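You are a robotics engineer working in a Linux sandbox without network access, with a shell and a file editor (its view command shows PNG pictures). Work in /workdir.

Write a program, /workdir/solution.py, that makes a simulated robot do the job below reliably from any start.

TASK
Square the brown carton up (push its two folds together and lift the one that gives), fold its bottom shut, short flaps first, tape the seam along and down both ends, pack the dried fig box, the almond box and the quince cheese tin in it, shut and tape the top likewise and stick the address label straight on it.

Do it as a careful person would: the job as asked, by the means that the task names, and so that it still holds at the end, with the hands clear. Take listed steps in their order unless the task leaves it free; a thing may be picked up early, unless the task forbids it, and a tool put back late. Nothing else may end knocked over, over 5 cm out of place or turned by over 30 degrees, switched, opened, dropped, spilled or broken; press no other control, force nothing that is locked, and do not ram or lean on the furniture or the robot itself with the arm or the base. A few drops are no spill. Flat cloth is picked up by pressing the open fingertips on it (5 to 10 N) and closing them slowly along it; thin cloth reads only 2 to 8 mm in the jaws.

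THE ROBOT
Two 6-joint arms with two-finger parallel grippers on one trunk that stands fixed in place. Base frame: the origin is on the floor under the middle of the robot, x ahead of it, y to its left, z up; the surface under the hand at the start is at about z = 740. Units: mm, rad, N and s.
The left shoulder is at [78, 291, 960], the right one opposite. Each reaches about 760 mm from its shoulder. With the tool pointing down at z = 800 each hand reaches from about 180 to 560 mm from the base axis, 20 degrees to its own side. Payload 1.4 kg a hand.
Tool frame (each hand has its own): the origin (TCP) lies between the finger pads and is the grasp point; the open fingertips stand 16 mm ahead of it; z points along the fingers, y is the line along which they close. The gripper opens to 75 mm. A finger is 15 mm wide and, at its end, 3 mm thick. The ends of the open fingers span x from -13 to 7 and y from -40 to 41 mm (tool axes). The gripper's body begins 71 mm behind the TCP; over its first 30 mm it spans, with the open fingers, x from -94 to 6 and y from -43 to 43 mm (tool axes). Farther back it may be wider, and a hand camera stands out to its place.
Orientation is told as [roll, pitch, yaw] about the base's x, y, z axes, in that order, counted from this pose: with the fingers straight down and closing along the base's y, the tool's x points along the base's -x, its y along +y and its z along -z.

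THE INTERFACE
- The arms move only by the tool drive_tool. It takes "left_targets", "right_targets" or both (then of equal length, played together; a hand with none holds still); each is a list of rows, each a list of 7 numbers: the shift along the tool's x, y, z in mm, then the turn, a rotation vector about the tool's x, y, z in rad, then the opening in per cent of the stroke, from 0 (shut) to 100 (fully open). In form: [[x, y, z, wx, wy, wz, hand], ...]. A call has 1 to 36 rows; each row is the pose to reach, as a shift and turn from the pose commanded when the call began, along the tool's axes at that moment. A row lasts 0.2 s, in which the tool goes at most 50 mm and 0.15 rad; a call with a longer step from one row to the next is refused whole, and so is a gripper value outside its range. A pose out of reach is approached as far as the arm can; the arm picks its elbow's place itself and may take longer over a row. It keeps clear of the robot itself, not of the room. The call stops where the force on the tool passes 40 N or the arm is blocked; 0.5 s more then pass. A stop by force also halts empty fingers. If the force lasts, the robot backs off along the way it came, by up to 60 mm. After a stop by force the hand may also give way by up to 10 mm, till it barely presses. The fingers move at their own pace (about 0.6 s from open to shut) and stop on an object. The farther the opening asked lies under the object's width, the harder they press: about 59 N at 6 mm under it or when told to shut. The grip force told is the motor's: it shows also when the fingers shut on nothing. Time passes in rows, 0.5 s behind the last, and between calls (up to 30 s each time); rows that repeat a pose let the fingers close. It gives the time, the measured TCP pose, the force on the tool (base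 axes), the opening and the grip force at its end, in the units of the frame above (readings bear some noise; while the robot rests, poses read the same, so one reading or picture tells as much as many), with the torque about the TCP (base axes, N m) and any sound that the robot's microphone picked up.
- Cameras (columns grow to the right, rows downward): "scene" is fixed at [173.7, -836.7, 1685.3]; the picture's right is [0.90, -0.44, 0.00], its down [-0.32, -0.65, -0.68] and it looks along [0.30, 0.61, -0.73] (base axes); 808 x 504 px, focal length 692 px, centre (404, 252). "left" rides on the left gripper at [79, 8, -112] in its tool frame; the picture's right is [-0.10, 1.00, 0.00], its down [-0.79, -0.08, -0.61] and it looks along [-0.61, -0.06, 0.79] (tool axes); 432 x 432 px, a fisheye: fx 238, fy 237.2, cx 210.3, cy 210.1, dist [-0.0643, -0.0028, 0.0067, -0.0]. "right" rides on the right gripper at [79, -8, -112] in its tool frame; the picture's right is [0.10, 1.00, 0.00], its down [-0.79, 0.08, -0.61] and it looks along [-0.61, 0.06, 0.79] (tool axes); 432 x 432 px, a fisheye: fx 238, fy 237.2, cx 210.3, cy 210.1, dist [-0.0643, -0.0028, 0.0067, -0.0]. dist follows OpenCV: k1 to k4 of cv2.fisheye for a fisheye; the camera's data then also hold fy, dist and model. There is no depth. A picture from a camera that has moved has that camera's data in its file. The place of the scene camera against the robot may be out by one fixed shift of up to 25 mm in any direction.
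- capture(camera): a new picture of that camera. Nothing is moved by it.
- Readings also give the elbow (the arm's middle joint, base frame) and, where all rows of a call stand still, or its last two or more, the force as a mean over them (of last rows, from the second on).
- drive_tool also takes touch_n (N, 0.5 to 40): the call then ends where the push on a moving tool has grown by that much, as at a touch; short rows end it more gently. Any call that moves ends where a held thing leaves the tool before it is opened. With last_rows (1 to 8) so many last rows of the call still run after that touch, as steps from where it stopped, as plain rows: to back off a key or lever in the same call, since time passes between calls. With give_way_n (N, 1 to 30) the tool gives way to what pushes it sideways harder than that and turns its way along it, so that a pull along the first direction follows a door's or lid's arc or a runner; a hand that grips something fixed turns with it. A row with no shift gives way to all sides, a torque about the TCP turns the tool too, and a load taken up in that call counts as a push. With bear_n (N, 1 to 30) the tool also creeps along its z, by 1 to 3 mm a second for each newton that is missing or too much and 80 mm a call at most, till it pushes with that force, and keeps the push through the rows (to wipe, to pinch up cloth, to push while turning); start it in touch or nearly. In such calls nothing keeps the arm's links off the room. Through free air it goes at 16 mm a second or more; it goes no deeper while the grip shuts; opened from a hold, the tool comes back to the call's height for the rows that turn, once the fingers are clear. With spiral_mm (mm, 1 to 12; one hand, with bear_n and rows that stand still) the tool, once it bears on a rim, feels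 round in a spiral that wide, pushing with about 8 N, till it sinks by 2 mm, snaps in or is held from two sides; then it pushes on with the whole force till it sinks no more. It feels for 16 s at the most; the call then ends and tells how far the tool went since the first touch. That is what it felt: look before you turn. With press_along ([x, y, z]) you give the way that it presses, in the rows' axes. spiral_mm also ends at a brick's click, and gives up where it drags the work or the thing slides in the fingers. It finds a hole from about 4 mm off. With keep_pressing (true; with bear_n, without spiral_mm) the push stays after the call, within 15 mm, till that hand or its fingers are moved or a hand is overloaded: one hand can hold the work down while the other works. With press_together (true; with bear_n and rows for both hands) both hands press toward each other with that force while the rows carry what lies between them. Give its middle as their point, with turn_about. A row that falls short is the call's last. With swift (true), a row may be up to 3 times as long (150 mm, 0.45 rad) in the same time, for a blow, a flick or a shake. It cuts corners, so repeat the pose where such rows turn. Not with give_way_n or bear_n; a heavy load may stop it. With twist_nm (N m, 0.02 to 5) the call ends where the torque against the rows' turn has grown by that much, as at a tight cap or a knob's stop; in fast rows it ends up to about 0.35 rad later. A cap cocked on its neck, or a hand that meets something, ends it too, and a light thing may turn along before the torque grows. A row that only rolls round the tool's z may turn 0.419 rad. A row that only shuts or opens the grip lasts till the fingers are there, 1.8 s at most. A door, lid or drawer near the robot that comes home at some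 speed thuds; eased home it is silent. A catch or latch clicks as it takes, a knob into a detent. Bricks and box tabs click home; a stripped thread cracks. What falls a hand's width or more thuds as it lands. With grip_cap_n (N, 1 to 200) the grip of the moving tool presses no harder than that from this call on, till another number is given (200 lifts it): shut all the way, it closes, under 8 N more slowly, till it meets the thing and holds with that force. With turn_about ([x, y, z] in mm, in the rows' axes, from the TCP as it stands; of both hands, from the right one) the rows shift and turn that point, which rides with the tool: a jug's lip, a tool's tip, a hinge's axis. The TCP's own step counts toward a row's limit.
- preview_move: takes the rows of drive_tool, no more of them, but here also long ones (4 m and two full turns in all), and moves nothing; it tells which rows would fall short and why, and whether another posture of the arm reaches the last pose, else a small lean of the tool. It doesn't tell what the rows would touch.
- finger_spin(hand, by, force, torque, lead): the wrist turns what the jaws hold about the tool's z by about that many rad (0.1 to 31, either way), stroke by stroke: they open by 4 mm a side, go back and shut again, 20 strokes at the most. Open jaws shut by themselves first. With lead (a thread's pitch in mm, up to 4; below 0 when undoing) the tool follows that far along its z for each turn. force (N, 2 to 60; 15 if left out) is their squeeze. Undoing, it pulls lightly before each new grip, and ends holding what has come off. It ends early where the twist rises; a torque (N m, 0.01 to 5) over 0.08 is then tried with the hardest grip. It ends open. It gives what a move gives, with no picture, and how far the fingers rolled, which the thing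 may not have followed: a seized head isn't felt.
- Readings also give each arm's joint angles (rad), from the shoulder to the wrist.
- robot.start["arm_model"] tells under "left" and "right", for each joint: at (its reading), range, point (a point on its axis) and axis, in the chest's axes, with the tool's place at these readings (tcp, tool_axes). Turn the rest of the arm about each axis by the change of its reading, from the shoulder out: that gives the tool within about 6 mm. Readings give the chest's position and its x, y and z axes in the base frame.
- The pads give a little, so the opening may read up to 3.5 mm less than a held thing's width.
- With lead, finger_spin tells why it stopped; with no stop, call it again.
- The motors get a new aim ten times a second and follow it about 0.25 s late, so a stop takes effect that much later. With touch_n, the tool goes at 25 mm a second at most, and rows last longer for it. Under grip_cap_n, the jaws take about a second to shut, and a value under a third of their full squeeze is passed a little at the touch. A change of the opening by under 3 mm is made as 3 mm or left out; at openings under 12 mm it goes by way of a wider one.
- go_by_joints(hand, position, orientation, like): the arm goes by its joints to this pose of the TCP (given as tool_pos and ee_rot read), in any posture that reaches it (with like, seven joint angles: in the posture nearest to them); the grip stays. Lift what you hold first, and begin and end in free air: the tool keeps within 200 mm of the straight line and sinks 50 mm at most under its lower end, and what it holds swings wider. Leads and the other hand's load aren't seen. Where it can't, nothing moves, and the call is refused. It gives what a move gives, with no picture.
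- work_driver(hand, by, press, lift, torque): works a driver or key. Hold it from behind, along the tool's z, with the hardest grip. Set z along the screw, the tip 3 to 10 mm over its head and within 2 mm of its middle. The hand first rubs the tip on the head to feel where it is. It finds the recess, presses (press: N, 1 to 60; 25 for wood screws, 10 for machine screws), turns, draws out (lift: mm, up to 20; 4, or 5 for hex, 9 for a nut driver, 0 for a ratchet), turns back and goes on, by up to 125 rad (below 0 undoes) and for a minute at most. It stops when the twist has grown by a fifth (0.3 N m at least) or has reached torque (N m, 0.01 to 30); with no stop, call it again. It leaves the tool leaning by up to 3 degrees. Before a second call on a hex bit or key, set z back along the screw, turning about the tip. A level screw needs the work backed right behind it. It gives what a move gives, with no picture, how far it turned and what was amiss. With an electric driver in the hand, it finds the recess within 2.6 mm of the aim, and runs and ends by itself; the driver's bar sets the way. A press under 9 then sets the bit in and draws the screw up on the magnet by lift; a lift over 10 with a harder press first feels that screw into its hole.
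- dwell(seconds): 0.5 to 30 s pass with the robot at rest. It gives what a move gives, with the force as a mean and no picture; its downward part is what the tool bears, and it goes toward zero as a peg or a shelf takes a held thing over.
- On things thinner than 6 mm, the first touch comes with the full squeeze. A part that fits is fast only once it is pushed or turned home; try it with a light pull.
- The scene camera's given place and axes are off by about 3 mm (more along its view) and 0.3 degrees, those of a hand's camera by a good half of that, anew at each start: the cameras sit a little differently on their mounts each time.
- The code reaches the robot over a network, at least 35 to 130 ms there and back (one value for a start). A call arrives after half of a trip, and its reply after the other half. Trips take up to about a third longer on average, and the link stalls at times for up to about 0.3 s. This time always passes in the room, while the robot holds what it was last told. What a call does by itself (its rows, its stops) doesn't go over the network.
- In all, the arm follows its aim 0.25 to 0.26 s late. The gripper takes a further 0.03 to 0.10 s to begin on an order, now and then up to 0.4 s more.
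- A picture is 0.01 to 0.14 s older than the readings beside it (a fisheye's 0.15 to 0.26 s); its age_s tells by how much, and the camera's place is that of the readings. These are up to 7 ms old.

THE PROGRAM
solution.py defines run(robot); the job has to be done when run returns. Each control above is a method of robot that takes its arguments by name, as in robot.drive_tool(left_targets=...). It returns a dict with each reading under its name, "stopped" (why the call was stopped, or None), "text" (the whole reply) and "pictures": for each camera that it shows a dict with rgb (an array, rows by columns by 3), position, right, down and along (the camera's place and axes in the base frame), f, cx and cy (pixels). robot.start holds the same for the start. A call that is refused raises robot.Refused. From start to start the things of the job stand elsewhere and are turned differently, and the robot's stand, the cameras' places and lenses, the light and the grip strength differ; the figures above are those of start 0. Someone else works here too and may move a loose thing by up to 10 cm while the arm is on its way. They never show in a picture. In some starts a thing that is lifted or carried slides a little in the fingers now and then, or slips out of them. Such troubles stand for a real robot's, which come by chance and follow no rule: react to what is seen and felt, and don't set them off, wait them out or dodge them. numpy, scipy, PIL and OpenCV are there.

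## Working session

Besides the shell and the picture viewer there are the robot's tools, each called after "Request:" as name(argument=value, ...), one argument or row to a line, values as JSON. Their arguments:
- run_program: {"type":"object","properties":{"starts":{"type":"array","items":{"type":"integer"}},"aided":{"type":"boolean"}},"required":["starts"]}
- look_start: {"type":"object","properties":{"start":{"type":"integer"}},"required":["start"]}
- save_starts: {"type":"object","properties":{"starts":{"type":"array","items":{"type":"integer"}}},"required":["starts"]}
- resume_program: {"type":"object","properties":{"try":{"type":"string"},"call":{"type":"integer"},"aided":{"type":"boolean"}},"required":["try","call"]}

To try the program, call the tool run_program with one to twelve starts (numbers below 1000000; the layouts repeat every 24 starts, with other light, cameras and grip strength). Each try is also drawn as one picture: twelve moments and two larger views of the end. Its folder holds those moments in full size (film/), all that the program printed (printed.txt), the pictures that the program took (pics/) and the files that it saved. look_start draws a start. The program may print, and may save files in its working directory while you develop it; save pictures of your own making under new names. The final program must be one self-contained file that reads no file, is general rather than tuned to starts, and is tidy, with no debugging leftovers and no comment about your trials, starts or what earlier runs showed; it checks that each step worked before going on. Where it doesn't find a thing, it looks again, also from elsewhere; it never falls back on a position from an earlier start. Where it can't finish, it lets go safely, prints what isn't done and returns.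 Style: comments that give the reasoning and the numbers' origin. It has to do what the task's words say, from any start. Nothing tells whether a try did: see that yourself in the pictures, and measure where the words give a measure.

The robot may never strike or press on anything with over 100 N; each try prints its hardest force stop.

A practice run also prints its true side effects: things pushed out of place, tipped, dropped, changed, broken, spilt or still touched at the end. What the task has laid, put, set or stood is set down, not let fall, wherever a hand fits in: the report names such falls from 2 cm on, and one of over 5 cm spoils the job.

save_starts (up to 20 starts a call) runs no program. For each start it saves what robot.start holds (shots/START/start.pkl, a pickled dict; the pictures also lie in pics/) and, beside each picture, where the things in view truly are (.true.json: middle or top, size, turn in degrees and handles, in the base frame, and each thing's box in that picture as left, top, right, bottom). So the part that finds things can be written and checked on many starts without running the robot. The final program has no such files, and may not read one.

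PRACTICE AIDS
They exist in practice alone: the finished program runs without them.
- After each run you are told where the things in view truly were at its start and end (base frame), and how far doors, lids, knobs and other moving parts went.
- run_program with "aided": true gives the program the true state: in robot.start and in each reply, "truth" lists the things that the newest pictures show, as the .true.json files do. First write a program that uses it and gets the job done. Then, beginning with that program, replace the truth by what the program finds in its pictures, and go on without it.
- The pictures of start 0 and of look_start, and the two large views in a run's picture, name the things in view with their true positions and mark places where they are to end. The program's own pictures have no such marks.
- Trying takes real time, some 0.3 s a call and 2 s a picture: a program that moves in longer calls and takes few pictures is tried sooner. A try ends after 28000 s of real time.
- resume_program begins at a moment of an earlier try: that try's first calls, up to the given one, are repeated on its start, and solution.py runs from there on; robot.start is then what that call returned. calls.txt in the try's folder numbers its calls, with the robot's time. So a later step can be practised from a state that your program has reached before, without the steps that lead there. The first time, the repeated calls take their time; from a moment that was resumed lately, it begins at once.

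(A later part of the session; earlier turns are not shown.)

```bash
cd /workdir && cat src/a_math.py src/b_rig.py
```

```text
import re

import cv2
import numpy as np
from scipy import ndimage
from scipy.optimize import least_squares
from scipy.spatial.transform import Rotation

# ---------------------------------------------------------------- geometry (mm, rad, N; base frame)

X, Y, Z = np.eye(3)
DEG = np.pi / 180
TABLE = 740.0
DOWN = np.diag([-1.0, 1.0, -1.0])       # tool axes with the fingers straight down
HANDS = ('left', 'right')
SIDE = {'left': 1, 'right': -1}
OTHER = {'left': 'right', 'right': 'left'}


class GiveUp(Exception):
    """A step that cannot be done; the text says which."""


def vec(*a):
    return np.array(a, float)


def norm(v):
    return float(np.linalg.norm(v))


def unit(v):
    return np.asarray(v, float) / np.linalg.norm(v)


def wrap(a, period=2 * np.pi):
    return (a + period / 2) % period - period / 2


def rot(v):
    return cv2.Rodrigues(np.asarray(v, float).reshape(3))[0]


def rotvec(R):
    return Rotation.from_matrix(R).as_rotvec()


def about(axis, angle):
    """Turn about base axis 0, 1 or 2; an array of angles gives an array of matrices."""
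    angle = np.asarray(angle, float)
    R = np.zeros(angle.shape + (3, 3))
    i, j = (axis + 1) % 3, (axis + 2) % 3
    R[..., axis, axis] = 1
    R[..., i, i] = R[..., j, j] = np.cos(angle)
    R[..., j, i] = np.sin(angle)
    R[..., i, j] = -np.sin(angle)
    return R


def Rx(a):
    return about(0, a)


def Ry(a):
    return about(1, a)


def Rz(a):
    return about(2, a)


def heading(v):
    return float(np.arctan2(v[1], v[0]))


def level(a):
    return vec(np.cos(a), np.sin(a), 0)


def axes(z, x):
    """Tool axes with the fingers along z and the camera's side as near to x as can be."""
    z = unit(z)
    x = unit(x - z * np.dot(x, z))
    return np.column_stack([x, np.cross(z, x), z])


# ---------------------------------------------------------------- the arms

# Link lengths and joint ranges, reduced from robot.start["arm_model"]; the right arm mirrors the left.
SHOULDER, UPPER, FORE, FORE_TILT, WRIST = 20.0, 264.0, 252.4, 0.2395, 74.0
WRIST_TO_TCP = vec(44.2, 0, 166)
RANGE = np.array([[-2.583, 3.019], [-1.535, 2.059], [0.035, 3.054], [-1.535, 1.535], [0.035, 3.106], [-2.059, 2.059]])


def mount(hand):
    return vec(60, 300 * SIDE[hand], 960)


def chain(hand, q):
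    """TCP, tool axes, and a point on each joint's axis with that axis. Takes one posture or many."""
    s, q = SIDE[hand], np.moveaxis(np.asarray(q, float), -1, 0)
    A = Rz(-s * q[0])
    B = A @ Ry(q[1] + q[2] + q[3])
    C = B @ Rx(-s * (q[4] - np.pi / 2))
    R = C @ Rz(-s * q[5])
    shoulder = mount(hand) + A[..., 0] * SHOULDER
    elbow = shoulder + (A @ Ry(q[1]))[..., 2] * UPPER
    fore = elbow + (A @ Ry(q[1] + q[2] - FORE_TILT))[..., 2] * FORE
    wrist = fore + B[..., 2] * WRIST
    points = np.stack([0 * wrist + mount(hand), shoulder, elbow, fore, wrist, wrist], -2)
    turns = np.stack([-s * A[..., 2], A[..., 1], A[..., 1], A[..., 1], -s * B[..., 0], -s * C[..., 2]], -2)
    return wrist + R @ WRIST_TO_TCP, R, points, turns


def fk(hand, q):
    return chain(hand, q)[:2]


def ik(hand, p, R):
    """Elbow-up posture for one pose or many, and how far (rad) it keeps from the joints' ends and a straight arm."""
    s = SIDE[hand]
    w = p - R @ WRIST_TO_TCP - mount(hand)
    swing = np.arctan2(w[..., 1], w[..., 0])
    z = np.einsum('...ji,...j->...i', Rz(swing), R[..., 2])
    aside = np.arcsin(np.clip(-z[..., 1], -1, 1))
    pitch = np.arctan2(z[..., 0], z[..., 2])
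    pitch = np.where(pitch < -np.pi / 2, pitch + 2 * np.pi, pitch)
    out = np.hypot(w[..., 0], w[..., 1]) - SHOULDER - WRIST * np.sin(pitch)
    up = w[..., 2] - WRIST * np.cos(pitch)
    far = np.hypot(out, up)
    bend = np.arccos(np.clip((far ** 2 - UPPER ** 2 - FORE ** 2) / (2 * UPPER * FORE), -1, 1))
    q2 = np.arctan2(out, up) - np.arctan2(FORE * np.sin(bend), UPPER + FORE * np.cos(bend))
    q3 = bend + FORE_TILT
    M = np.swapaxes(Rz(swing) @ Ry(pitch) @ Rx(aside), -1, -2) @ R
    q = np.stack([-s * swing, q2, q3, pitch - q2 - q3, np.pi / 2 - s * aside,
                  -s * np.arctan2(M[..., 1, 0], M[..., 0, 0])], -1)
    margin = np.minimum(q - RANGE[:, 0], RANGE[:, 1] - q).min(-1)
    margin = np.minimum(margin, 1.4 - np.abs(aside))        # the wrist is singular at a quarter turn aside
    return q, np.minimum(margin, bend - 0.25 - np.maximum(far - UPPER - FORE, 0) / 100)


def joint_torque(hand, q, force, point):
    """N m at each joint that make the tool push with this force at this point (tool frame)."""
    p, R, points, turns = chain(hand, q)
    return np.einsum('...ij,...j->...i', np.cross(turns, (p + R @ point)[..., None, :] - points), force) / 1000


# ---------------------------------------------------------------- what could collide

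def finger_balls():
    """One finger as balls (x, y from its inner face, z, radius): a fin that widens toward the tool's -x."""
    balls = []
    for z, back, r in ((13.5, -10, 2.2), (8, -15, 2.8), (0, -22, 4), (-10, -31, 5.2), (-21, -43, 6.5),
                       (-33, -62, 8.5), (-44, -85, 9), (-58, -96, 12)):
        count = int(np.clip((6 - back) / (2.4 * r), 2, 4))
        balls += [(x, r, z, r) for x in np.linspace(back + r, 6 - r, count)]
    return np.array(balls)


FINGER = finger_balls()
PALM = np.array([(x, y, -72, 13) for x in (-82, -57, -32, -7) for y in (-30, 0, 30)]      # slide plate
                + [(-44, 0, z, 32) for z in (-105, -130, -160)] + [(-82, 0, -92, 14)]     # motor
                + [(x, 0, -117, 8) for x in (0, 20, 40, 60)] + [(87, 0, -121, 20)])       # camera on its rod


def arm_balls(hand, q, gap, held=None):
    """Centres (..., n, 3) and radii of balls that cover the arm, fingers first; held adds balls in the tool frame."""
    p, R, points, turns = chain(hand, q)
    fingers = FINGER + vec(0, gap / 2, 0, 0)
    tool = np.vstack([fingers, fingers * vec(1, -1, 1, 1), PALM] + ([] if held is None else [held]))
    shoulder, elbow, fore, wrist = (points[..., i, :] for i in range(1, 5))
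    knee = elbow + np.cross((fore - elbow) / FORE, turns[..., 1, :]) * 55      # the forearm is cranked at the elbow
    motor = -SIDE[hand] * turns[..., 4, :]
    links = ([(shoulder + (elbow - shoulder) * t, 45) for t in (0, 0.25, 0.5, 0.75, 1)]
             + [(knee + (fore - knee) * t, 40) for t in (0.1, 0.3, 0.5, 0.7, 0.85, 1)]
             + [((fore + wrist) / 2, 36), (wrist - motor * 55, 38)])
    centres = np.concatenate([p[..., None, :] + np.einsum('...ij,kj->...ki', R, tool[:, :3]),
                              np.stack([c for c, _ in links], -2)], -2)
    return centres, np.r_[tool[:, 3], [r for _, r in links]]


class Box:
    """A block in the room: its middle, its axes as columns, and its full size."""

    def __init__(self, centre, R, size):
        self.centre, self.R, self.half = np.asarray(centre, float), R, np.asarray(size, float) / 2

    def distance(self, points):
        d = np.abs((points - self.centre) @ self.R) - self.half
        return np.linalg.norm(np.maximum(d, 0), axis=-1) + np.minimum(d.max(-1), 0)

    def corners(self):
        signs = np.array([(i, j, k) for i in (-1, 1) for j in (-1, 1) for k in (-1, 1)])
        return self.centre + signs * self.half @ self.R.T


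def clear_of(balls, boxes):
    """Least gap between the balls of an arm (one posture or many) and the boxes."""
    centres, radii = balls
    return min([float((b.distance(centres) - radii).min()) for b in boxes], default=1e3)


def apart(a, b):
    """Least gap between two arms, posture by posture."""
    (ca, ra), (cb, rb) = a, b
    d2 = (ca ** 2).sum(-1)[..., :, None] + (cb ** 2).sum(-1)[..., None, :] - 2 * ca @ np.swapaxes(cb, -1, -2)
    return float((np.sqrt(np.maximum(d2, 0)) - ra[:, None] - rb).min())


# ---------------------------------------------------------------- moving the arms

# Measured by reversing each joint in free air: how far it stays behind its command, and its play behind the reading.
DRAG = vec(0.28, 0.62, 0.52, 0.33, 0.48, 0.40) * DEG
PLAY = vec(0.18, 0.03, 0.03, 0.03, 0.06, 0.09) * DEG
STIFFNESS = vec(80, 80, 80, 10, 10, 10)      # N m/rad, from the give under known loads
TIP = vec(-1, 0, 16)                         # middle of the fingertips, tool frame
OPEN = 75.0
STAND = Box((-85, 0, 595), np.eye(3), (440, 1000, 600))     # the plate that carries the arms


def to(p=None, R=None, gap=None, push=None):
    """A waypoint: TCP, tool axes, opening (mm) and the force to press with; None keeps what was."""
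    return [p, R, gap, push]


def tip_at(point, R, spot=TIP, gap=None, push=None):
    """The waypoint that puts a spot of the tool (or of what it holds) on a point."""
    return to(point - R @ spot, R, gap, push)


class Arm:
    """What is known of one arm. All poses but `sent` are true ones, with the reading errors taken out."""

    def __init__(self, hand):
        self.hand = hand
        self.offset, self.shift, self.eye = np.zeros(6), np.zeros(3), np.zeros(6)     # joints, base, camera mount
        self.sense = np.zeros(6)        # the way each joint last moved, -1 to 1
        self.trim = np.zeros(6)         # what is left of the following error
        self.gap, self.push, self.spot = OPEN, np.zeros(3), TIP
        self.load = None                # weight (N) and its place in the tool frame
        self.held = None                # balls that cover a held thing
        self.width = None               # the opening on a held thing
        self.aim = self.sent = None

    def joints(self, p, R):
        return ik(self.hand, p - self.shift, R)[0]

    def pose(self, q):
        p, R = fk(self.hand, q)
        return p + self.shift, R

    def reach(self, p, R):
        """Margin (rad) to the joints' ends, which hold for the readings and so for the uncorrected posture."""
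        return float(np.min(ik(self.hand, *fk(self.hand, self.joints(p, R) - self.offset))[1]
                            if np.min(ik(self.hand, p - self.shift, R)[1]) > -0.1 else -1))

    def balls(self, q, gap=None):
        gap = self.gap if gap is None else gap
        centres, radii = arm_balls(self.hand, q, max(gap, self.width or 0), self.held)
        return centres + self.shift, radii

    def lead(self, q, sense, push):
        """How far the command has to lie beyond a true posture: reading error, friction, load and wanted push."""
        torque = joint_torque(self.hand, q, push, self.spot)
        if self.load is not None:
            torque = torque + joint_torque(self.hand, q, self.load[0] * Z, self.load[1])
        return (DRAG + PLAY) * sense + torque / STIFFNESS + self.trim - self.offset


class Rig:
    """Both arms, driven in true poses. `room` returns the boxes that free moves keep away from."""

    def __init__(self, robot, room):
        self.robot, self.room, self.reply = robot, room, robot.start
        self.arm = {h: Arm(h) for h in HANDS}
        self.rng = np.random.default_rng(0)
        for h in HANDS:
            self.arm[h].sent = self.arm[h].aim = self.read(h)

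    def read(self, hand):
        roll, pitch, yaw = self.reply[hand + '_ee_rot']
        return vec(*self.reply[hand + '_tool_pos']), Rz(yaw) @ Ry(pitch) @ Rx(roll) @ DOWN

    def posture(self, hand):
        arm = self.arm[hand]
        return ik(hand, *self.read(hand))[0] + arm.offset - PLAY * arm.sense

    def at(self, hand):
        return self.arm[hand].pose(self.posture(hand))

    def point(self, hand, spot=TIP):
        p, R = self.at(hand)
        return p + R @ spot

    def opening(self, hand):
        return self.reply[hand + '_grip_width']

    def wait(self, seconds):
        self.reply = self.robot.dwell(seconds=seconds)

    def grip(self, hand, gap, cap=200):
        self.reply = self.robot.drive_tool(**{hand + '_targets': [[0, 0, 0, 0, 0, 0, gap / OPEN * 100]]},
                                           grip_cap_n=cap)
        self.arm[hand].gap = gap

    def steps(self, ways, speed, turn):
        """Cuts the waypoints of one or both hands into rows that keep in step."""
        rows = {h: [] for h in ways}
        last = {h: [*self.arm[h].aim, self.arm[h].gap, self.arm[h].push] for h in ways}
        for i in range(max(map(len, ways.values()))):
            goal = {h: [old if new is None else new for new, old in zip(w[min(i, len(w) - 1)], last[h])]
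                    for h, w in ways.items()}
            spin = {h: rotvec(last[h][1].T @ goal[h][1]) for h in ways}
            n = max(int(np.ceil(max(norm(goal[h][0] - last[h][0]) / speed, norm(spin[h]) / turn,
                                    norm(goal[h][3] - last[h][3]) / 2, 1) - 1e-6)) for h in ways)
            for h in ways:
                a, b = last[h], goal[h]
                rows[h] += [(a[0] + (b[0] - a[0]) * t, a[1] @ rot(spin[h] * t), b[2], a[3] + (b[3] - a[3]) * t)
                            for t in np.arange(1, n + 1) / n]
            last = goal
        return rows

    def go(self, left=None, right=None, speed=25, turn=0.1, hold=0, **options):
        """Straight moves through the waypoints; speed (mm) and turn (rad) are per row. False if it was stopped."""
        ways = {h: w for h, w in zip(HANDS, (left, right)) if w is not None}
        rows = self.steps(ways, speed, turn)
        return self.play({h: r + r[-1:] * hold for h, r in rows.items()}, **options)

    def move(self, hand, *ways, **options):
        return self.go(**{hand: list(ways)}, **options)

    def shift(self, hand, by, **options):
        return self.move(hand, to(self.arm[hand].aim[0] + by), **options)

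    def commands(self, rows):
        """Each row with the pose to send for it. Where the lead makes a step too long for a row, it is halved."""
        plan = {h: [] for h in rows}
        state = {h: (self.arm[h].joints(*self.arm[h].aim), self.arm[h].sense, ik(h, *self.arm[h].sent)[0])
                 for h in rows}
        for i in range(len(next(iter(rows.values())))):
            new, parts = {}, 1
            for h, (before, sense, sent) in state.items():
                q = self.arm[h].joints(*rows[h][i][:2])
                sense = np.clip(sense + (q - before) / (0.15 * DEG), -1, 1)
                new[h] = q, sense, q + self.arm[h].lead(q, sense, rows[h][i][3])
                (p0, R0), (p1, R1) = fk(h, sent), fk(h, new[h][2])
                parts = max(parts, int(np.ceil(max(norm(p1 - p0) / 47, norm(rotvec(R0.T @ R1)) / 0.125))))
            for h in rows:
                plan[h] += [(*fk(h, q), new[h][1], rows[h][i]) for q in np.linspace(state[h][2], new[h][2], parts + 1)[1:]]
            state = new
        return plan

    def play(self, rows, **options):
        plan = self.commands(rows)
        while all(plan.values()):
            targets = {}
            for h in plan:
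                p0, R0 = self.arm[h].sent
                targets[h] = np.array([[*R0.T @ (p - p0), *rotvec(R0.T @ R), row[2] / OPEN * 100]
                                       for p, R, _, row in plan[h][:36]])
            # A call ends before it has turned by 1.9 rad, where rotation vectors stop adding up well.
            turned = np.max([np.linalg.norm(t[:, 3:6], axis=1) for t in targets.values()], 0)
            count = int(np.argmax(np.r_[turned, 9] > 1.9))
            self.reply = self.robot.drive_tool(**{h + '_targets': t[:count].tolist() for h, t in targets.items()},
                                               **options)
            stopped = self.reply['stopped']
            row = re.search(r'row (\d+)', stopped or '')
            last = (min(int(row.group(1)), count) if row else count) - 1
            for h in plan:
                arm = self.arm[h]
                start = plan[h][last - 1][0] if last else arm.sent[0]
                p, R, arm.sense, row = plan[h][last]
                arm.sent, arm.aim, (arm.gap, arm.push) = (p, R), row[:2], row[2:]
                if stopped:
                    self.after_stop(h, start, 'measured one' in stopped)
                plan[h] = plan[h][count:]
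            if stopped:
                return False
        return True

    def after_stop(self, hand, start, reset):
        """A stop leaves the command on the row's line as far as the tool got, or puts it on the measured pose."""
        arm = self.arm[hand]
        if reset:
            arm.sent, arm.push = self.read(hand), np.zeros(3)
        else:
            line = arm.sent[0] - start
            arm.sent = start + line * ((self.read(hand)[0] - start) @ line) / max(line @ line, 1e-9), arm.sent[1]
        q = ik(hand, *arm.sent)[0]
        arm.aim = arm.pose(q - arm.lead(q + arm.offset, arm.sense, arm.push))

    def settle(self, hand):
        """In free air: takes out what is left of the following error."""
        arm = self.arm[hand]
        arm.trim = np.clip(arm.trim + arm.joints(*arm.aim) - self.posture(hand), -0.1, 0.1)
        self.move(hand, to(), hold=1)

    # -- free moves

    def clearance(self, hand, q, boxes, gap=None, other=True):
        """For each posture, the least gap to the table, the stand, the boxes and the other arm."""
        centres, radii = self.arm[hand].balls(q, gap)
        gaps = [centres[..., 2] - radii - TABLE] + [b.distance(centres) - radii for b in boxes]
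        least = np.minimum(np.min(gaps, 0).min(-1), (STAND.distance(centres) - radii)[..., :-13].min(-1))
        if other:
            mate = self.arm[OTHER[hand]]
            c, r = mate.balls(mate.joints(*mate.aim))
            d2 = (centres ** 2).sum(-1)[..., None] + (c ** 2).sum(-1) - 2 * centres @ c.T
            least = np.minimum(least, (np.sqrt(np.maximum(d2, 0)) - r - radii[:, None]).min((-1, -2)))
        return least

    def judge(self, hand, ways, boxes, gap=None, other=False, table=False):
        """Least joint margin (rad) and least gap (mm) to the boxes over a list of waypoints."""
        p, R = np.array([w[0] for w in ways]), np.array([w[1] for w in ways])
        arm = self.arm[hand]
        reach = arm.reach(p, R)
        if reach < 0:
            return reach, -1e3
        q = arm.joints(p, R)
        if table or other:
            return reach, float(self.clearance(hand, q, boxes, gap, other).min())
        return reach, clear_of(arm.balls(q, gap), boxes)

    def route(self, hand, goal, gap):
        """A path in joint space that keeps 20 mm off everything, or less close to its two ends."""
        arm, boxes = self.arm[hand], self.room()
        start = arm.joints(*arm.aim)
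        ends = [(q, float(self.clearance(hand, q, boxes, gap))) for q in (start, goal)]
        reach = min(0.03, arm.reach(*arm.aim) - 1e-3, arm.reach(*arm.pose(goal)) - 1e-3)

        def free(a, b):
            q = np.linspace(a, b, int(np.abs(b - a).max() / 0.03) + 2)
            need = np.min([np.full(len(q), 20.0)] + [c - 1 + 15 * np.abs(q - e).max(1) for e, c in ends], 0)
            p, R = arm.pose(q)
            return (np.abs(arm.joints(p, R) - q).max() < 1e-3 and arm.reach(p, R) >= reach
                    and bool((self.clearance(hand, q, boxes, gap) >= need).all()))

        if free(start, goal):
            return [start, goal]
        # Two trees grow toward each other (RRT-connect); the path is then cut short.
        trees = [[(start, None)], [(goal, None)]]
        low, high = np.minimum(start, goal) - 0.7, np.maximum(start, goal) + 0.7
        for attempt in range(2500):
            mine, theirs = trees[attempt % 2], trees[1 - attempt % 2]
            wish = self.rng.uniform(np.maximum(low, RANGE[:, 0]), np.minimum(high, RANGE[:, 1]))
            near = min(mine, key=lambda node: norm(node[0] - wish))
            new = near[0] + (wish - near[0]) * min(1, self.rng.uniform(0.08, 0.6) / norm(wish - near[0]))
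            if not free(near[0], new):
                continue
            mine.append((new, near))
            meet = min(theirs, key=lambda node: norm(node[0] - new))
            if free(new, meet[0]):
                break
        else:
            raise GiveUp(f'the {hand} arm finds no free way')
        halves = []
        for node in ((mine[-1], meet) if attempt % 2 == 0 else (meet, mine[-1])):
            halves.append([])
            while node:
                halves[-1].append(node[0])
                node = node[1]
        path = halves[0][::-1] + halves[1]
        for _ in range(40):
            i, j = sorted(self.rng.integers(0, len(path) - 1, 2))
            a, b = (path[k] + (path[k + 1] - path[k]) * self.rng.random() for k in (i, j))
            if i < j and free(a, b):
                path = path[:i + 1] + [a, b] + path[j + 1:]
        return path

    def travel(self, hand, way, pace=1.0):
        """Takes one hand to a waypoint through free air."""
        arm = self.arm[hand]
        gap = arm.gap if way[2] is None else way[2]
        if arm.reach(way[0], way[1]) < 0.02:
            raise GiveUp(f'the {hand} arm cannot reach {np.round(way[0])}')
        path = self.route(hand, arm.joints(way[0], way[1]), max(gap, arm.gap))
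        fine = np.vstack([np.linspace(a, b, 40) for a, b in zip(path, path[1:])])
        p, R = arm.pose(fine)
        turn = np.linalg.norm(Rotation.from_matrix(np.swapaxes(R[:-1], 1, 2) @ R[1:]).as_rotvec(), axis=1)
        # Rows of 36 mm or 0.11 rad leave room for the lead under the call's limits; the ends are eased.
        cost = np.r_[0, np.cumsum(np.maximum(np.linalg.norm(np.diff(p, axis=0), axis=1) / 36, turn / 0.11))] / pace
        share = np.r_[0.5, np.ones(max(int(np.ceil(cost[-1] - 1.1)), 0)), 0.6]
        marks = np.cumsum(share) / share.sum() * cost[-1]
        p, R = arm.pose(np.column_stack([np.interp(marks, cost, column) for column in fine.T]))
        if not self.play({hand: [(a, b, gap, np.zeros(3)) for a, b in zip(p, R)]}):
            raise Stopped(f"the {hand} arm was stopped on its way: {self.reply['stopped']}")


class Stopped(GiveUp):
    """A free move that ended early, as when a held thing slips out."""
```

```bash
cd /workdir && cat src/c_model.py dev/dev.py dev/x0.py dev/x4.py dev/B dev/L
```

```text
# ---------------------------------------------------------------- the carton

# Measured in the pictures: inner length and width, board, and the flaps with their creases' heights from the middle.
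LONG, SHORT, BOARD, FLAP = 210.0, 150.0, 3.6, 75.0
CREASE = {'front': 55.5, 'back': 55.5, 'left': 52.0, 'right': 52.0}
WALLS = ('front', 'left', 'back', 'right')
END = {'bottom': -1, 'top': 1}
FLAT = 2 * DEG
LID = 55.5 + BOARD / 2        # from the middle to the outside of the shut long flaps
RIM = 55.5 + FLAP             # from the middle to the edge of the open long flaps


class Carton:
    """Frame: x from the bottom to the top, y along the front wall toward the left wall, z from front to back.

    The origin is where the middle will be once it is square, fixed to the front wall.
    """

    def __init__(self, p, R, skew=np.pi / 2, flaps=None):
        self.p, self.R, self.skew = p, R, skew
        self.flaps = dict(flaps or {(e, w): 0.0 for e in END for w in WALLS})

    def copy(self, **change):
        twin = Carton(self.p, self.R, self.skew, self.flaps)
        twin.__dict__.update(change)
        return twin

    def place(self, x, y, z):
        return self.p + self.R @ vec(x, y, z)

    def wall(self, name):
        """Middle, direction along it, outward normal and length of a wall, in the base frame."""
        rise = vec(0, -np.cos(self.skew), np.sin(self.skew))
        a, b = vec(0, LONG / 2, -SHORT / 2), vec(0, -LONG / 2, -SHORT / 2)
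        start, end = {'front': (b, a), 'left': (a, a + rise * SHORT), 'back': (a + rise * SHORT, b + rise * SHORT),
                      'right': (b + rise * SHORT, b)}[name]
        along = unit(end - start)
        out = np.cross(along, X)
        return self.p + self.R @ ((start + end + out * BOARD) / 2), self.R @ along, self.R @ out, norm(end - start)

    def hinge(self, end, name):
        """Middle of a flap's crease, the flap's direction when open, and the wall's outward normal."""
        middle, _, out, _ = self.wall(name)
        up = self.R[:, 0] * END[end]
        return middle + up * CREASE[name], up, out

    def on_flap(self, end, name, angle, radius, lift=0.0):
        """A point at this radius from the crease, `lift` off the flap's outer face, with the flap at this angle."""
        crease, up, out = self.hinge(end, name)
        c, s = np.cos(angle), np.sin(angle)
        return crease + (up * c - out * s) * radius + (out * c + up * s) * (lift + BOARD / 2)

    def panels(self):
        """The twelve boards as boxes: first axis away from the carton's middle, second along the wall."""
        boxes = {}
        for name in WALLS:
            middle, along, out, length = self.wall(name)
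            boxes[name] = Box(middle, np.column_stack([self.R[:, 0], along, out]), (2 * CREASE[name], length, BOARD))
            for end in END:
                crease, up, _ = self.hinge(end, name)
                c, s = np.cos(self.flaps[end, name]), np.sin(self.flaps[end, name])
                R = np.column_stack([up * c - out * s, along, out * c + up * s])
                boxes[end, name] = Box(crease + R[:, 0] * FLAP / 2, R, (FLAP, length - 6, BOARD))
        return boxes

    def boxes(self):
        return list(self.panels().values())


# ================= dev only
import pickle, contextlib, time as _time
CAL6={'left': {'off': [0.003, 0.01336, -0.00106, 0.05125, 0.0129, -0.01617], 'base': [13.87, 1.57, 0.2], 'eye': [-0.78425, 0.1867, -1.87198, -0.00441, -0.00619, 0.00025]}, 'right': {'off': [0.01306, 0.00241, -0.00057, -0.0752, 0.02708, 0.02859], 'base': [-16.36, -1.68, 5.19], 'eye': [-0.72112, 0.49226, 0.93442, -0.00329, -0.0062, 0.00042]}}
KNOWN={'arm_model','stopped','text','time','chest position','chest axes','pictures','truth','taken','stops so far'}
LOG=dict(log=[],pics=[],marks=[])
def things(t):
    if isinstance(t,dict): t=t.get('things',t)
    return {x['name']:x for x in t or []}
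def brief(t):
    T=things(t); out=[]
    for n,t in T.items():
        m=n.replace('brown carton','c').replace(' flap','').replace('bottom','B').replace('top','T')
        if 'now' in t:
            if m in('c back wall','c left wall') and 'brown carton right wall' in T: continue
            out.append(f"{m[2]}{m.split()[-1][0]}={t['now']:.0f}")
    out.sort(key=lambda s:(s[1],s[0]))
    c=true_carton(T)
    if c: out.append(f"c={np.round(c.p).astype(int)} x{np.round(c.R[:,0],2)} y{np.round(c.R[:,1],2)}")
    return ' '.join(out)
def true_carton(T,old=None):
    c=Carton(np.zeros(3),np.eye(3)) if old is None else Carton(np.zeros(3),np.eye(3),old.skew,old.flaps)
    for w in ('right','left','back'):
        t=T.get(f'brown carton {w} wall')
        if t: c.skew=(180-t['now'] if w=='back' else t['now'])*DEG
    A=[];B=[]
    for e in END:
        for w in WALLS:
            t=T.get(f'brown carton {w} {e} flap')
            if t:
                c.flaps[e,w]=t['now']*DEG; A+=[c.hinge(e,w)[0],c.panels()[e,w].centre]; B+=[t['pivot'],t['centre']]
    for w in WALLS[1:]:
        t=T.get(f'brown carton {w} wall')
        if t: A.append(c.wall(w)[0]); B.append(t['centre'])
    if len(A)<4: return None
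    A=np.array(A);B=np.array(B,float); r,_=Rotation.align_vectors(B-B.mean(0),A-A.mean(0)); c.R=r.as_matrix(); c.p=B.mean(0)-c.R@A.mean(0)
    return c
class Spy:
    """wraps the robot: logs every call"""
    def __init__(s,robot): s.robot=robot; s.start=robot.start; s.Refused=robot.Refused; s.n=0; s.truth=robot.start.get('truth')
    def __getattr__(s,name):
        def call(**kw):
            r=getattr(s.robot,name)(**kw); s.n+=1
            LOG['log'].append(dict(name=name,n=s.n,r={k:v for k,v in r.items() if k not in('pictures','truth')},kw={k:v for k,v in kw.items() if 'targets' not in k}))
            for k in r:
                if (k not in KNOWN and not k.startswith(('left','right','stopped'))) or 'short' in k: print(f'   >> #{s.n} t={r.get("time",0):.0f}',k,':',str(r[k])[:200])
            if r.get('stopped'): print(f'   STOP #{s.n}',r['stopped'][:70 if 'as was asked' in r['stopped'] else 260])
            if name=='capture': s.truth=r.get('truth')
            return r
        return call
def show(g,h,tag=''):
    p,R=g.at(h); a=g.arm[h]; c,Q=a.aim; s=a.spot
    print(f"{tag:8s} t={g.reply['time']:.0f} {h[0]} spot {np.round(p+R@s)} err {np.round(p+R@s-c-Q@s,1)} {np.round(rotvec(R@Q.T)/DEG,1)} F {np.round(g.reply.get(h+'_mean force',g.reply[h+'_wrist_force']),1)} w {g.opening(h)}")
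def peek(g,cam,tag='',quiet=False):
    r=g.robot.capture(camera=cam); p=dict(r['pictures'][cam],cam=cam,tag=tag,truth=r.get('truth'),at={h:g.at(h) for h in HANDS},q={h:g.posture(h) for h in HANDS},n=g.robot.n)
    if cam!='scene':
        p0,Q0=g.read(cam); q,R=g.at(cam); e=g.arm[cam].eye; q=q+R@e[:3]; Q=R@rot(e[3:])@Q0.T
        p.update(position=Q@(p['position']-p0)+q,right=Q@p['right'],down=Q@p['down'],along=Q@p['along'])
    LOG['pics'].append(p)
    if not quiet: print(f"   [{len(LOG['pics'])-1} {tag}]",brief(p['truth']))
    return things(p['truth'])
def mark(g,name,extra=None):
    st=pickle.dumps(dict(arm={h:g.arm[h].__dict__ for h in HANDS},extra=extra)); LOG['marks'].append((name,g.robot.n,st)); print(f'== mark {name} call {g.robot.n} t={g.reply["time"]:.0f}')
def run(robot):
    np.set_printoptions(suppress=True,precision=2,linewidth=200)
    spy=Spy(robot); spy.n=N0
    with open('log.txt','w') as f, contextlib.redirect_stdout(f):
        try: exp(spy,pickle.loads(ST) if ST else None)
        except Exception:
            import traceback; traceback.print_exc(file=f)
        finally: pickle.dump(LOG,open('log.pkl','wb'))
def dev_rig(robot,st,room):
    g=Rig(robot,room)
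    if st:
        for h in HANDS: g.arm[h].__dict__.update(st['arm'][h])
    else:
        for h in HANDS:
            a=g.arm[h]; a.offset,a.shift,a.eye=(np.array(CAL6[h][k]) for k in('off','base','eye')); a.aim=g.at(h)
    return g
DRY=False
FIXED=[Box((353,113,758),Rz(-84*DEG),(100,52,36)),Box((417,288,757),Rz(-80*DEG),(85,50,34)),Box((385,-385,762),np.eye(3),(52,52,44)),Box((621,200,777),np.eye(3),(120,120,76)),Box((514,-466,769),Rz(10*DEG),(310,130,58)),Box((950,-50,870),np.eye(3),(260,440,265))]
class W: c=None; fixed=FIXED
def room(): return W.fixed+(W.c.boxes() if W.c else [])
def see(g,cam,tag,expect=None):
    T=peek(g,cam,tag); c=true_carton(T,W.c) if T else None
    W.c=c or expect or W.c; return W.c
def square(g):
    c=W.c; A=c.R
    RL=A@axes(vec(np.sin(40*DEG),0,-np.cos(40*DEG)),Y); pin=vec(-3,2.5*np.sign((A.T@RL)[0,1]),16)
    lip=lambda x,z: c.place(-RIM+x,-15,-75+z)
    low=vec(-3,-14.5,16); g.arm['left'].spot=pin; g.arm['right'].spot=low
    def fold(t,r=141,x=-110,out=3.5):
        f=np.clip((t/DEG-60)/60,0,1); R=A@Rz(20*DEG*f)@Rx(35*DEG)@Rz(-25*DEG*f)@DOWN
        return tip_at(c.place(x,-105-r*np.cos(t),-75-out+r*np.sin(t)),R,low)
    g.travel('left',tip_at(lip(0,45),RL,pin,gap=0)); w=fold(0,160); g.travel('right',to(w[0]+70*Z,w[1],25))
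    g.go(left=[tip_at(lip(2,8),RL,pin)],right=[to(w[0]+5*Z)],speed=9)
    g.move('left',tip_at(lip(3.5,-.5),RL,pin),speed=2,hold=2); g.move('left',to(push=A@vec(2,0,-14)),hold=1); show(g,'left','pin')
    g.move('right',fold(0,158,out=5.5),fold(0,141,out=5.5),speed=3,hold=1)
    g.move('right',*[fold(t*DEG) for t in range(5,40,5)],speed=4); see(g,'right','35')
    g.move('right',*[fold(t*DEG,141 if t<100 else 136) for t in range(40,138,5)],speed=8,hold=2); show(g,'right'); see(g,'right','145')
    g.move('right',*[fold(t*DEG,136) for t in range(130,80,-5)],speed=10)
    g.shift('right',A@vec(0,-15,50),speed=12); see(g,'right','free',c.copy(skew=np.pi/2))
    g.move('left',to(push=np.zeros(3)),to(g.arm['left'].aim[0]+A@vec(-40,0,50)),speed=12)
    for h in HANDS: g.arm[h].spot=TIP
EDGE=vec(6,0,15)
def pinch_way(h,mid,axis,half,alpha,gamma=65*DEG,gap=None,force=None):
    out=axis*SIDE[h]; fwd=np.cross(axis,Z); d=fwd*np.sin(alpha)-Z*np.cos(alpha)
    R=axes(d*np.cos(gamma)-out*np.sin(gamma),-out)
    return tip_at(mid+out*half,R,EDGE,gap,None if force is None else -out*force)
def tumble(g,c,off,xy,a0=56*DEG,turn=np.pi/2,F=9,gap=50):
    mid=(c.wall('left')[0]+c.wall('right')[0])/2+off; axis=c.R[:,1]*np.sign(c.R[1,1]); half=LONG/2+BOARD
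    both=lambda *a,**k:{h:[pinch_way(h,*a,**k)] for h in HANDS}
    for h in HANDS:
        g.arm[h].spot=EDGE; g.travel(h,pinch_way(h,mid+Z*25,axis,half+30,a0,gap=gap))
    g.go(**both(mid,axis,half+12,a0),speed=12); g.go(**both(mid,axis,half,a0),speed=3); g.go(**both(mid,axis,half,a0,force=F),hold=1)
    show(g,'left','pinch'); show(g,'right')
    ways={h:[] for h in HANDS}; pts=np.vstack([b.corners() for b in c.boxes()])-mid; yaw=heading(axis)-np.pi/2
    Q=lambda t:Ry(np.clip(t,0,1)*turn)@Rz(-yaw*min(1,2.5*t)); low=lambda t:-(pts@Q(t).T)[:,2].min()
    for t in np.linspace(0,1,13):
        m=mid+(vec(*xy,0)-mid)*min(1,2.5*t); m[2]=TABLE+max(low(t),low(t+.04))+18
        for h in HANDS: ways[h].append(pinch_way(h,m,Q(t)@axis,half,a0-t*turn,force=F))
    g.go(**ways,speed=10,turn=.07,hold=1); show(g,'left','up'); show(g,'right'); peek(g,'left','turned')
    m[2]=TABLE+low(1); a=a0-turn
    g.go(**both(m-2*Z,Y,half,a,force=F),speed=4,hold=1); peek(g,'left','down')
    g.go(**both(m,Y,half,a,force=0)); g.go(**both(m,Y,half+25,a),speed=6)
    for h in HANDS: g.arm[h].spot=TIP
    return c.copy(p=m+Q(1)@(c.p-mid),R=Q(1)@c.R)
def stand_pose(xy,psi,end='bottom'):
    "that end up, left wall toward heading psi"
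    x=Z*END[end]; y=level(psi); return Carton(vec(*xy,TABLE+(RIM if end=='bottom' else LID)),np.column_stack([x,y,np.cross(x,y)]))
def flap_grip(c,end,w,ang,r=55,beta=0,cam=-1,along=0,gap=None):
    crease,up,out=c.hinge(end,w); d=up*np.cos(ang)-out*np.sin(ang); y=c.wall(w)[1]
    if w in('front','back'): y=c.R[:,1]
    return to(crease+d*r+y*along,axes(-d*np.cos(beta)+y*np.sin(beta),y*cam),gap)
def lowest(c): return min(b.corners()[:,2].min() for b in c.boxes())
def stand_up(g,c,end,goal,h='right',b=20*DEG,sag=-6*DEG,peeks=True):
    g.arm[h].spot=np.zeros(3)
    w=flap_grip(c,end,'back',-11*DEG,beta=b,gap=50); w0=flap_grip(c,end,'back',-3*DEG,beta=b)
    g.travel(h,to(w0[0]-c.R[:,0]*60*-END[end],w[1],50)); g.move(h,to(w0[0]),speed=10); g.move(h,to(w[0],gap=0),hold=4); show(g,h,'grip')
    e=flap_grip(goal,end,'back',sag,beta=b); spin=rotvec(w[1].T@e[1]); ways=[to(w[0]+Z*50)]
    pts=(np.vstack([x.corners() for x in c.boxes()])-w0[0])@w0[1]
    for t in np.linspace(0,1,9)[1:]:
        R=w[1]@rot(spin*t); p=w[0]+(e[0]-w[0])*t; p[2]=TABLE+28-(pts@R[2]).min(); ways.append(to(p,R))
    for k in range(0,9,3):
        g.move(h,*ways[k:k+3],speed=12,turn=.08,hold=2)
        if peeks: show(g,h,'way'); peek(g,'left' if k<6 else 'right','way')
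    g.move(h,to(e[0]),speed=5,hold=1); show(g,h,'down')
    g.move(h,flap_grip(goal,end,'back',0,beta=b),speed=5,turn=.06,hold=1); show(g,h,'down'); see(g,'right','upright',goal)
ROLLER=vec(107,-61,0)
GUN_BALLS=np.array([(r*np.cos(a),r*np.sin(a),0,30) for r,n in((28,7),) for a in np.arange(n)*2*np.pi/n]+[(u,-25,0,17) for u in(-70,-100,-125,-150,-175)]+[(u,-50,w,15) for u in(55,80,105) for w in(-14,14)])
def gun_truth(T):
    t=T['red tape gun']; R=Rz(t['yaw']*DEG); return vec(*t['centre'])+R@vec(36.5,8,0),R
def gun_grip(lam,cam,u,w=-6): return vec(u,-25,w),axes(vec(np.sin(lam),0,-np.cos(lam)),cam*vec(-np.cos(lam),0,-np.sin(lam)))
def gun_way(pose,grip,up=0,gap=None): return to(pose[0]+pose[1]@grip[0]+Z*up,pose[1]@grip[1],gap)
def gun_hold(g,grip):
    a=g.arm['right']; f=lambda p:(p-grip[0])@grip[1]
    a.held=np.c_[f(GUN_BALLS[:,:3]),GUN_BALLS[:,3]]; a.load=(5,f(vec(0,-15,0))); a.spot=f(ROLLER); a.width=22
def drop(g,h):
    a=g.arm[h]; a.held=a.load=a.width=None; a.spot=TIP
def gun_box(pose): return Box(pose[0]+pose[1]@vec(-36.5,-8,0),pose[1],(310,130,58))
def gun_take(g,pose,grip):
    h='right'; g.travel(h,gun_way(pose,grip,70,50)); g.move(h,gun_way(pose,grip),speed=12,hold=1); show(g,h,'at gun'); g.move(h,to(gap=0),hold=4); gun_hold(g,grip); W.fixed[4]=Box((0,0,0),np.eye(3),(1,1,1))
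    g.move(h,gun_way(pose,grip,45),speed=10,hold=1); show(g,h,'lifted')
def gun_put(g,pose,grip):
    h='right'; g.travel(h,gun_way(pose,grip,45)); g.move(h,gun_way(pose,grip,2),speed=7); drop(g,h); g.move(h,to(),hold=1); g.move(h,to(gap=50),hold=2); W.fixed[4]=gun_box(pose); g.move(h,gun_way(pose,grip,70),speed=20)
def gunR(T,th):
    u=-np.cos(th)*Z+np.sin(th)*T; v=-np.sin(th)*Z-np.cos(th)*T; return np.column_stack([u,v,np.cross(u,v)])
def roller_at(point,T,th,grip,push=None):
    G=gunR(T,th); return to(point+G@(grip[0]-ROLLER),G@grip[1],None,push)
def move_box(g,i,xy,yaw,h='left'):
    b=W.fixed[i]; a=heading(b.R[:,0]); sw=heading(b.centre-mount(h)); a=sw+wrap(a-sw,np.pi); R=Rz(a)@DOWN; p=vec(*b.centre[:2],762)
    g.travel(h,to(p+Z*70,R,75)); g.move(h,to(p),speed=15,hold=1); g.grip(h,0,25); g.arm[h].width=52; show(g,h,'box'); g.move(h,to(p+Z*70))
    q=vec(*xy,762); g.move(h,to(q+Z*70,Rz(yaw)@DOWN),to(q+Z*15)); g.move(h,to(q),speed=5,hold=1); g.grip(h,75); g.arm[h].width=None; g.move(h,to(q+Z*70))
    W.fixed[i]=Box(vec(*xy,b.centre[2]),Rz(yaw),b.half*2)
def keep(g,name): mark(g,name,dict(c=W.c.__dict__,fixed=[b.__dict__ for b in W.fixed],more=getattr(W,'more',None)))
def restore(robot,st):
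    g=dev_rig(robot,st,room); e=st['extra']; W.c=Carton(0,0); W.c.__dict__.update(e['c']); W.more=e['more']
    for b,d in zip(W.fixed,e['fixed']): b.__dict__.update(d)
    return g
def exp(robot,st):
    g=dev_rig(robot,st,room); W.c=Carton(vec(490,-55,818.6),np.eye(3),FLAT)
    move_box(g,0,(420,400),10*DEG)
    square(g); g.travel('left',to(vec(330,260,1000),DOWN)); keep(g,'squared')
    goal=stand_pose((445,0),-30*DEG); stand_up(g,W.c,'bottom',goal,peeks=False); keep(g,'held')
    g.move('right',*[flap_grip(goal,'bottom','back',-a*DEG,beta=20*DEG) for a in(10,20,30)],speed=5,turn=.06,hold=1); show(g,'right','out'); see(g,'right','out')
    c=W.c; h='left'; w='right'; _,up,out=c.hinge('bottom',w); R=axes(-Z*np.cos(.4)-out*np.sin(.4),out); side=c.R[:,2]*-22; spot=vec(-9,0,16); g.arm[h].spot=spot
    at=lambda a,r=58:tip_at(c.on_flap('bottom',w,a*DEG,r)+side,R,spot)
    g.travel(h,to(at(0)[0]+out*30,R,0))
    a0=0
    for a1 in (30,60,90,115,135):
        g.move(h,*[at(a) for a in np.arange(a0,a1+1,10)],at(a1),speed=7,hold=2); show(g,h,f'{a1}'); show(g,'right'); peek(g,h,f'{a1}')
        a0=a1
        if a1>=90:
            g.move(h,*[at(a) for a in np.arange(a1,a1-81,-10)],speed=8,hold=2); show(g,h,'back'); peek(g,h,'back'); a0=a1-80
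    keep(g,'one')
#!/bin/bash
cd /workdir; cat dev/x0.py $1 > /tmp/x.py; dev/b.sh /tmp/x.py $2 $3 && python3 dev/fake.py 2>&1 | cut -c1-200 | tail -40
#!/bin/bash
cat $(ls -d /workdir/runs/* | tail -1)/log.txt | cut -c1-${1:-220}
```

Request:
run_program(
  starts=[6],
  aided=true,
)

```text
start 6: the program ran to its end; ended at 133 s after 54 calls; force stops 0; side effects: parcel back bottom is still touched; parcel right bottom is still touched; picture: runs/028_start6/film.png
truly, at the start (base frame, mm): dried fig box middle [353.0, 113.0, 758.0], turned -84.0 degrees; brown carton inside top [440.0, -55.0, 818.0], turned -90.0 degrees; almond box middle [417.0, 288.0, 757.0], turned -80.0 degrees; quince cheese tin middle [385.0, -385.0, 762.0], turned -90.0 degrees; address label middle [595.0, 200.0, 815.0], turned -90.0 degrees; brown carton back bottom flap middle [396.0, -205.0, 751.0], turned to 0.0 degrees (shut 90.0, open 0.0); brown carton right bottom flap middle [400.0, -235.0, 744.0], turned to -0.0 degrees (shut 90.0, open 0.0); brown carton back wall middle [490.0, -205.0, 751.0], turned to 178.0 degrees (shut 90.0, open 0.0); brown carton front bottom flap middle [396.0, -55.0, 742.0], turned to 0.0 degrees (shut 90.0, open 0.0); brown carton right wall middle [490.0, -235.0, 744.0], turned to 2.0 degrees (shut 90.0, open 0.0); brown carton left bottom flap middle [400.0, -25.0, 748.0], turned to 0.0 degrees (shut 90.0, open 0.0); brown carton left wall middle [490.0, -25.0, 748.0], turned to 2.0 degrees (shut 90.0, open 0.0); brown carton back top flap middle [584.0, -205.0, 751.0], turned to 0.0 degrees (shut 90.0, open 0.0); brown carton right top flap middle [580.0, -235.0, 744.0], turned to -0.0 degrees (shut 90.0, open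 0.0); label feeder middle [621.0, 200.0, 777.0], turned -90.0 degrees; brown carton front top flap middle [584.0, -55.0, 742.0], turned to 0.0 degrees (shut 90.0, open 0.0)
truly, at the end (base frame, mm): brown carton middle [542.0, 1.0, 916.0], turned 150.0 degrees; dried fig box middle [418.0, 396.0, 758.0], turned 10.0 degrees; brown carton inside top [497.0, -78.0, 929.0], turned 150.0 degrees; almond box middle [417.0, 288.0, 757.0], turned -80.0 degrees; quince cheese tin middle [385.0, -386.0, 762.0], turned -91.0 degrees; address label middle [595.0, 200.0, 815.0], turned -90.0 degrees; brown carton back bottom flap middle [390.0, -92.0, 949.0], turned to -2.3 degrees (shut 90.0, open 0.0); brown carton right bottom flap middle [367.0, -8.0, 974.0], turned to 1.6 degrees (shut 90.0, open 0.0); brown carton right wall middle [384.0, 27.0, 893.0], turned to 55.1 degrees (shut 90.0, open 0.0); brown carton back wall middle [409.0, -55.0, 864.0], turned to 124.9 degrees (shut 90.0, open 0.0); brown carton front bottom flap middle [523.0, -35.0, 1001.0], turned to 0.3 degrees (shut 90.0, open 0.0); brown carton left bottom flap middle [550.0, -115.0, 969.0], turned to 0.0 degrees (shut 90.0, open 0.0); brown carton right top flap middle [402.0, 61.0, 812.0], turned to -0.0 degrees (shut 90.0, open 0.0); brown carton left wall middle [567.0, -81.0, 888.0], turned to 55.1 degrees (shut 90.0, open 0.0); brown carton back top flap middle [428.0, -19.0, 780.0], turned to 0.6 degrees (shut 90.0, open 0.0); brown carton front top flap middle [560.0, 36.0, 831.0], turned to 1.3 degrees (shut 90.0, open 0.0)
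truly, parts that move: brown carton back bottom flap turns from 90 (shut) to 0 (open) degrees: 0 at the start, -7.2 to 3.5 on the way, -2.3 at the end; brown carton right bottom flap turns from 90 (shut) to 0 (open) degrees: -0 at the start, -0 to 5.9 on the way, 1.6 at the end; brown carton back wall turns from 90 (shut) to 0 (open) degrees: 178 at the start, 45 to 178 on the way, 124.9 at the end; brown carton front bottom flap turns from 90 (shut) to 0 (open) degrees: 0 at the start, -2 to 0.8 on the way, 0.3 at the end; brown carton right wall turns from 90 (shut) to 0 (open) degrees: 2 at the start, 2 to 135 on the way, 55.1 at the end; brown carton left bottom flap turns from 90 (shut) to 0 (open) degrees: 0 at the start, 0 to 0 on the way, 0 at the end; brown carton left wall turns from 90 (shut) to 0 (open) degrees: 2 at the start, 2 to 135 on the way, 55.1 at the end; brown carton back top flap turns from 90 (shut) to 0 (open) degrees: 0 at the start, -1.3 to 0.7 on the way, 0.6 at the end
```

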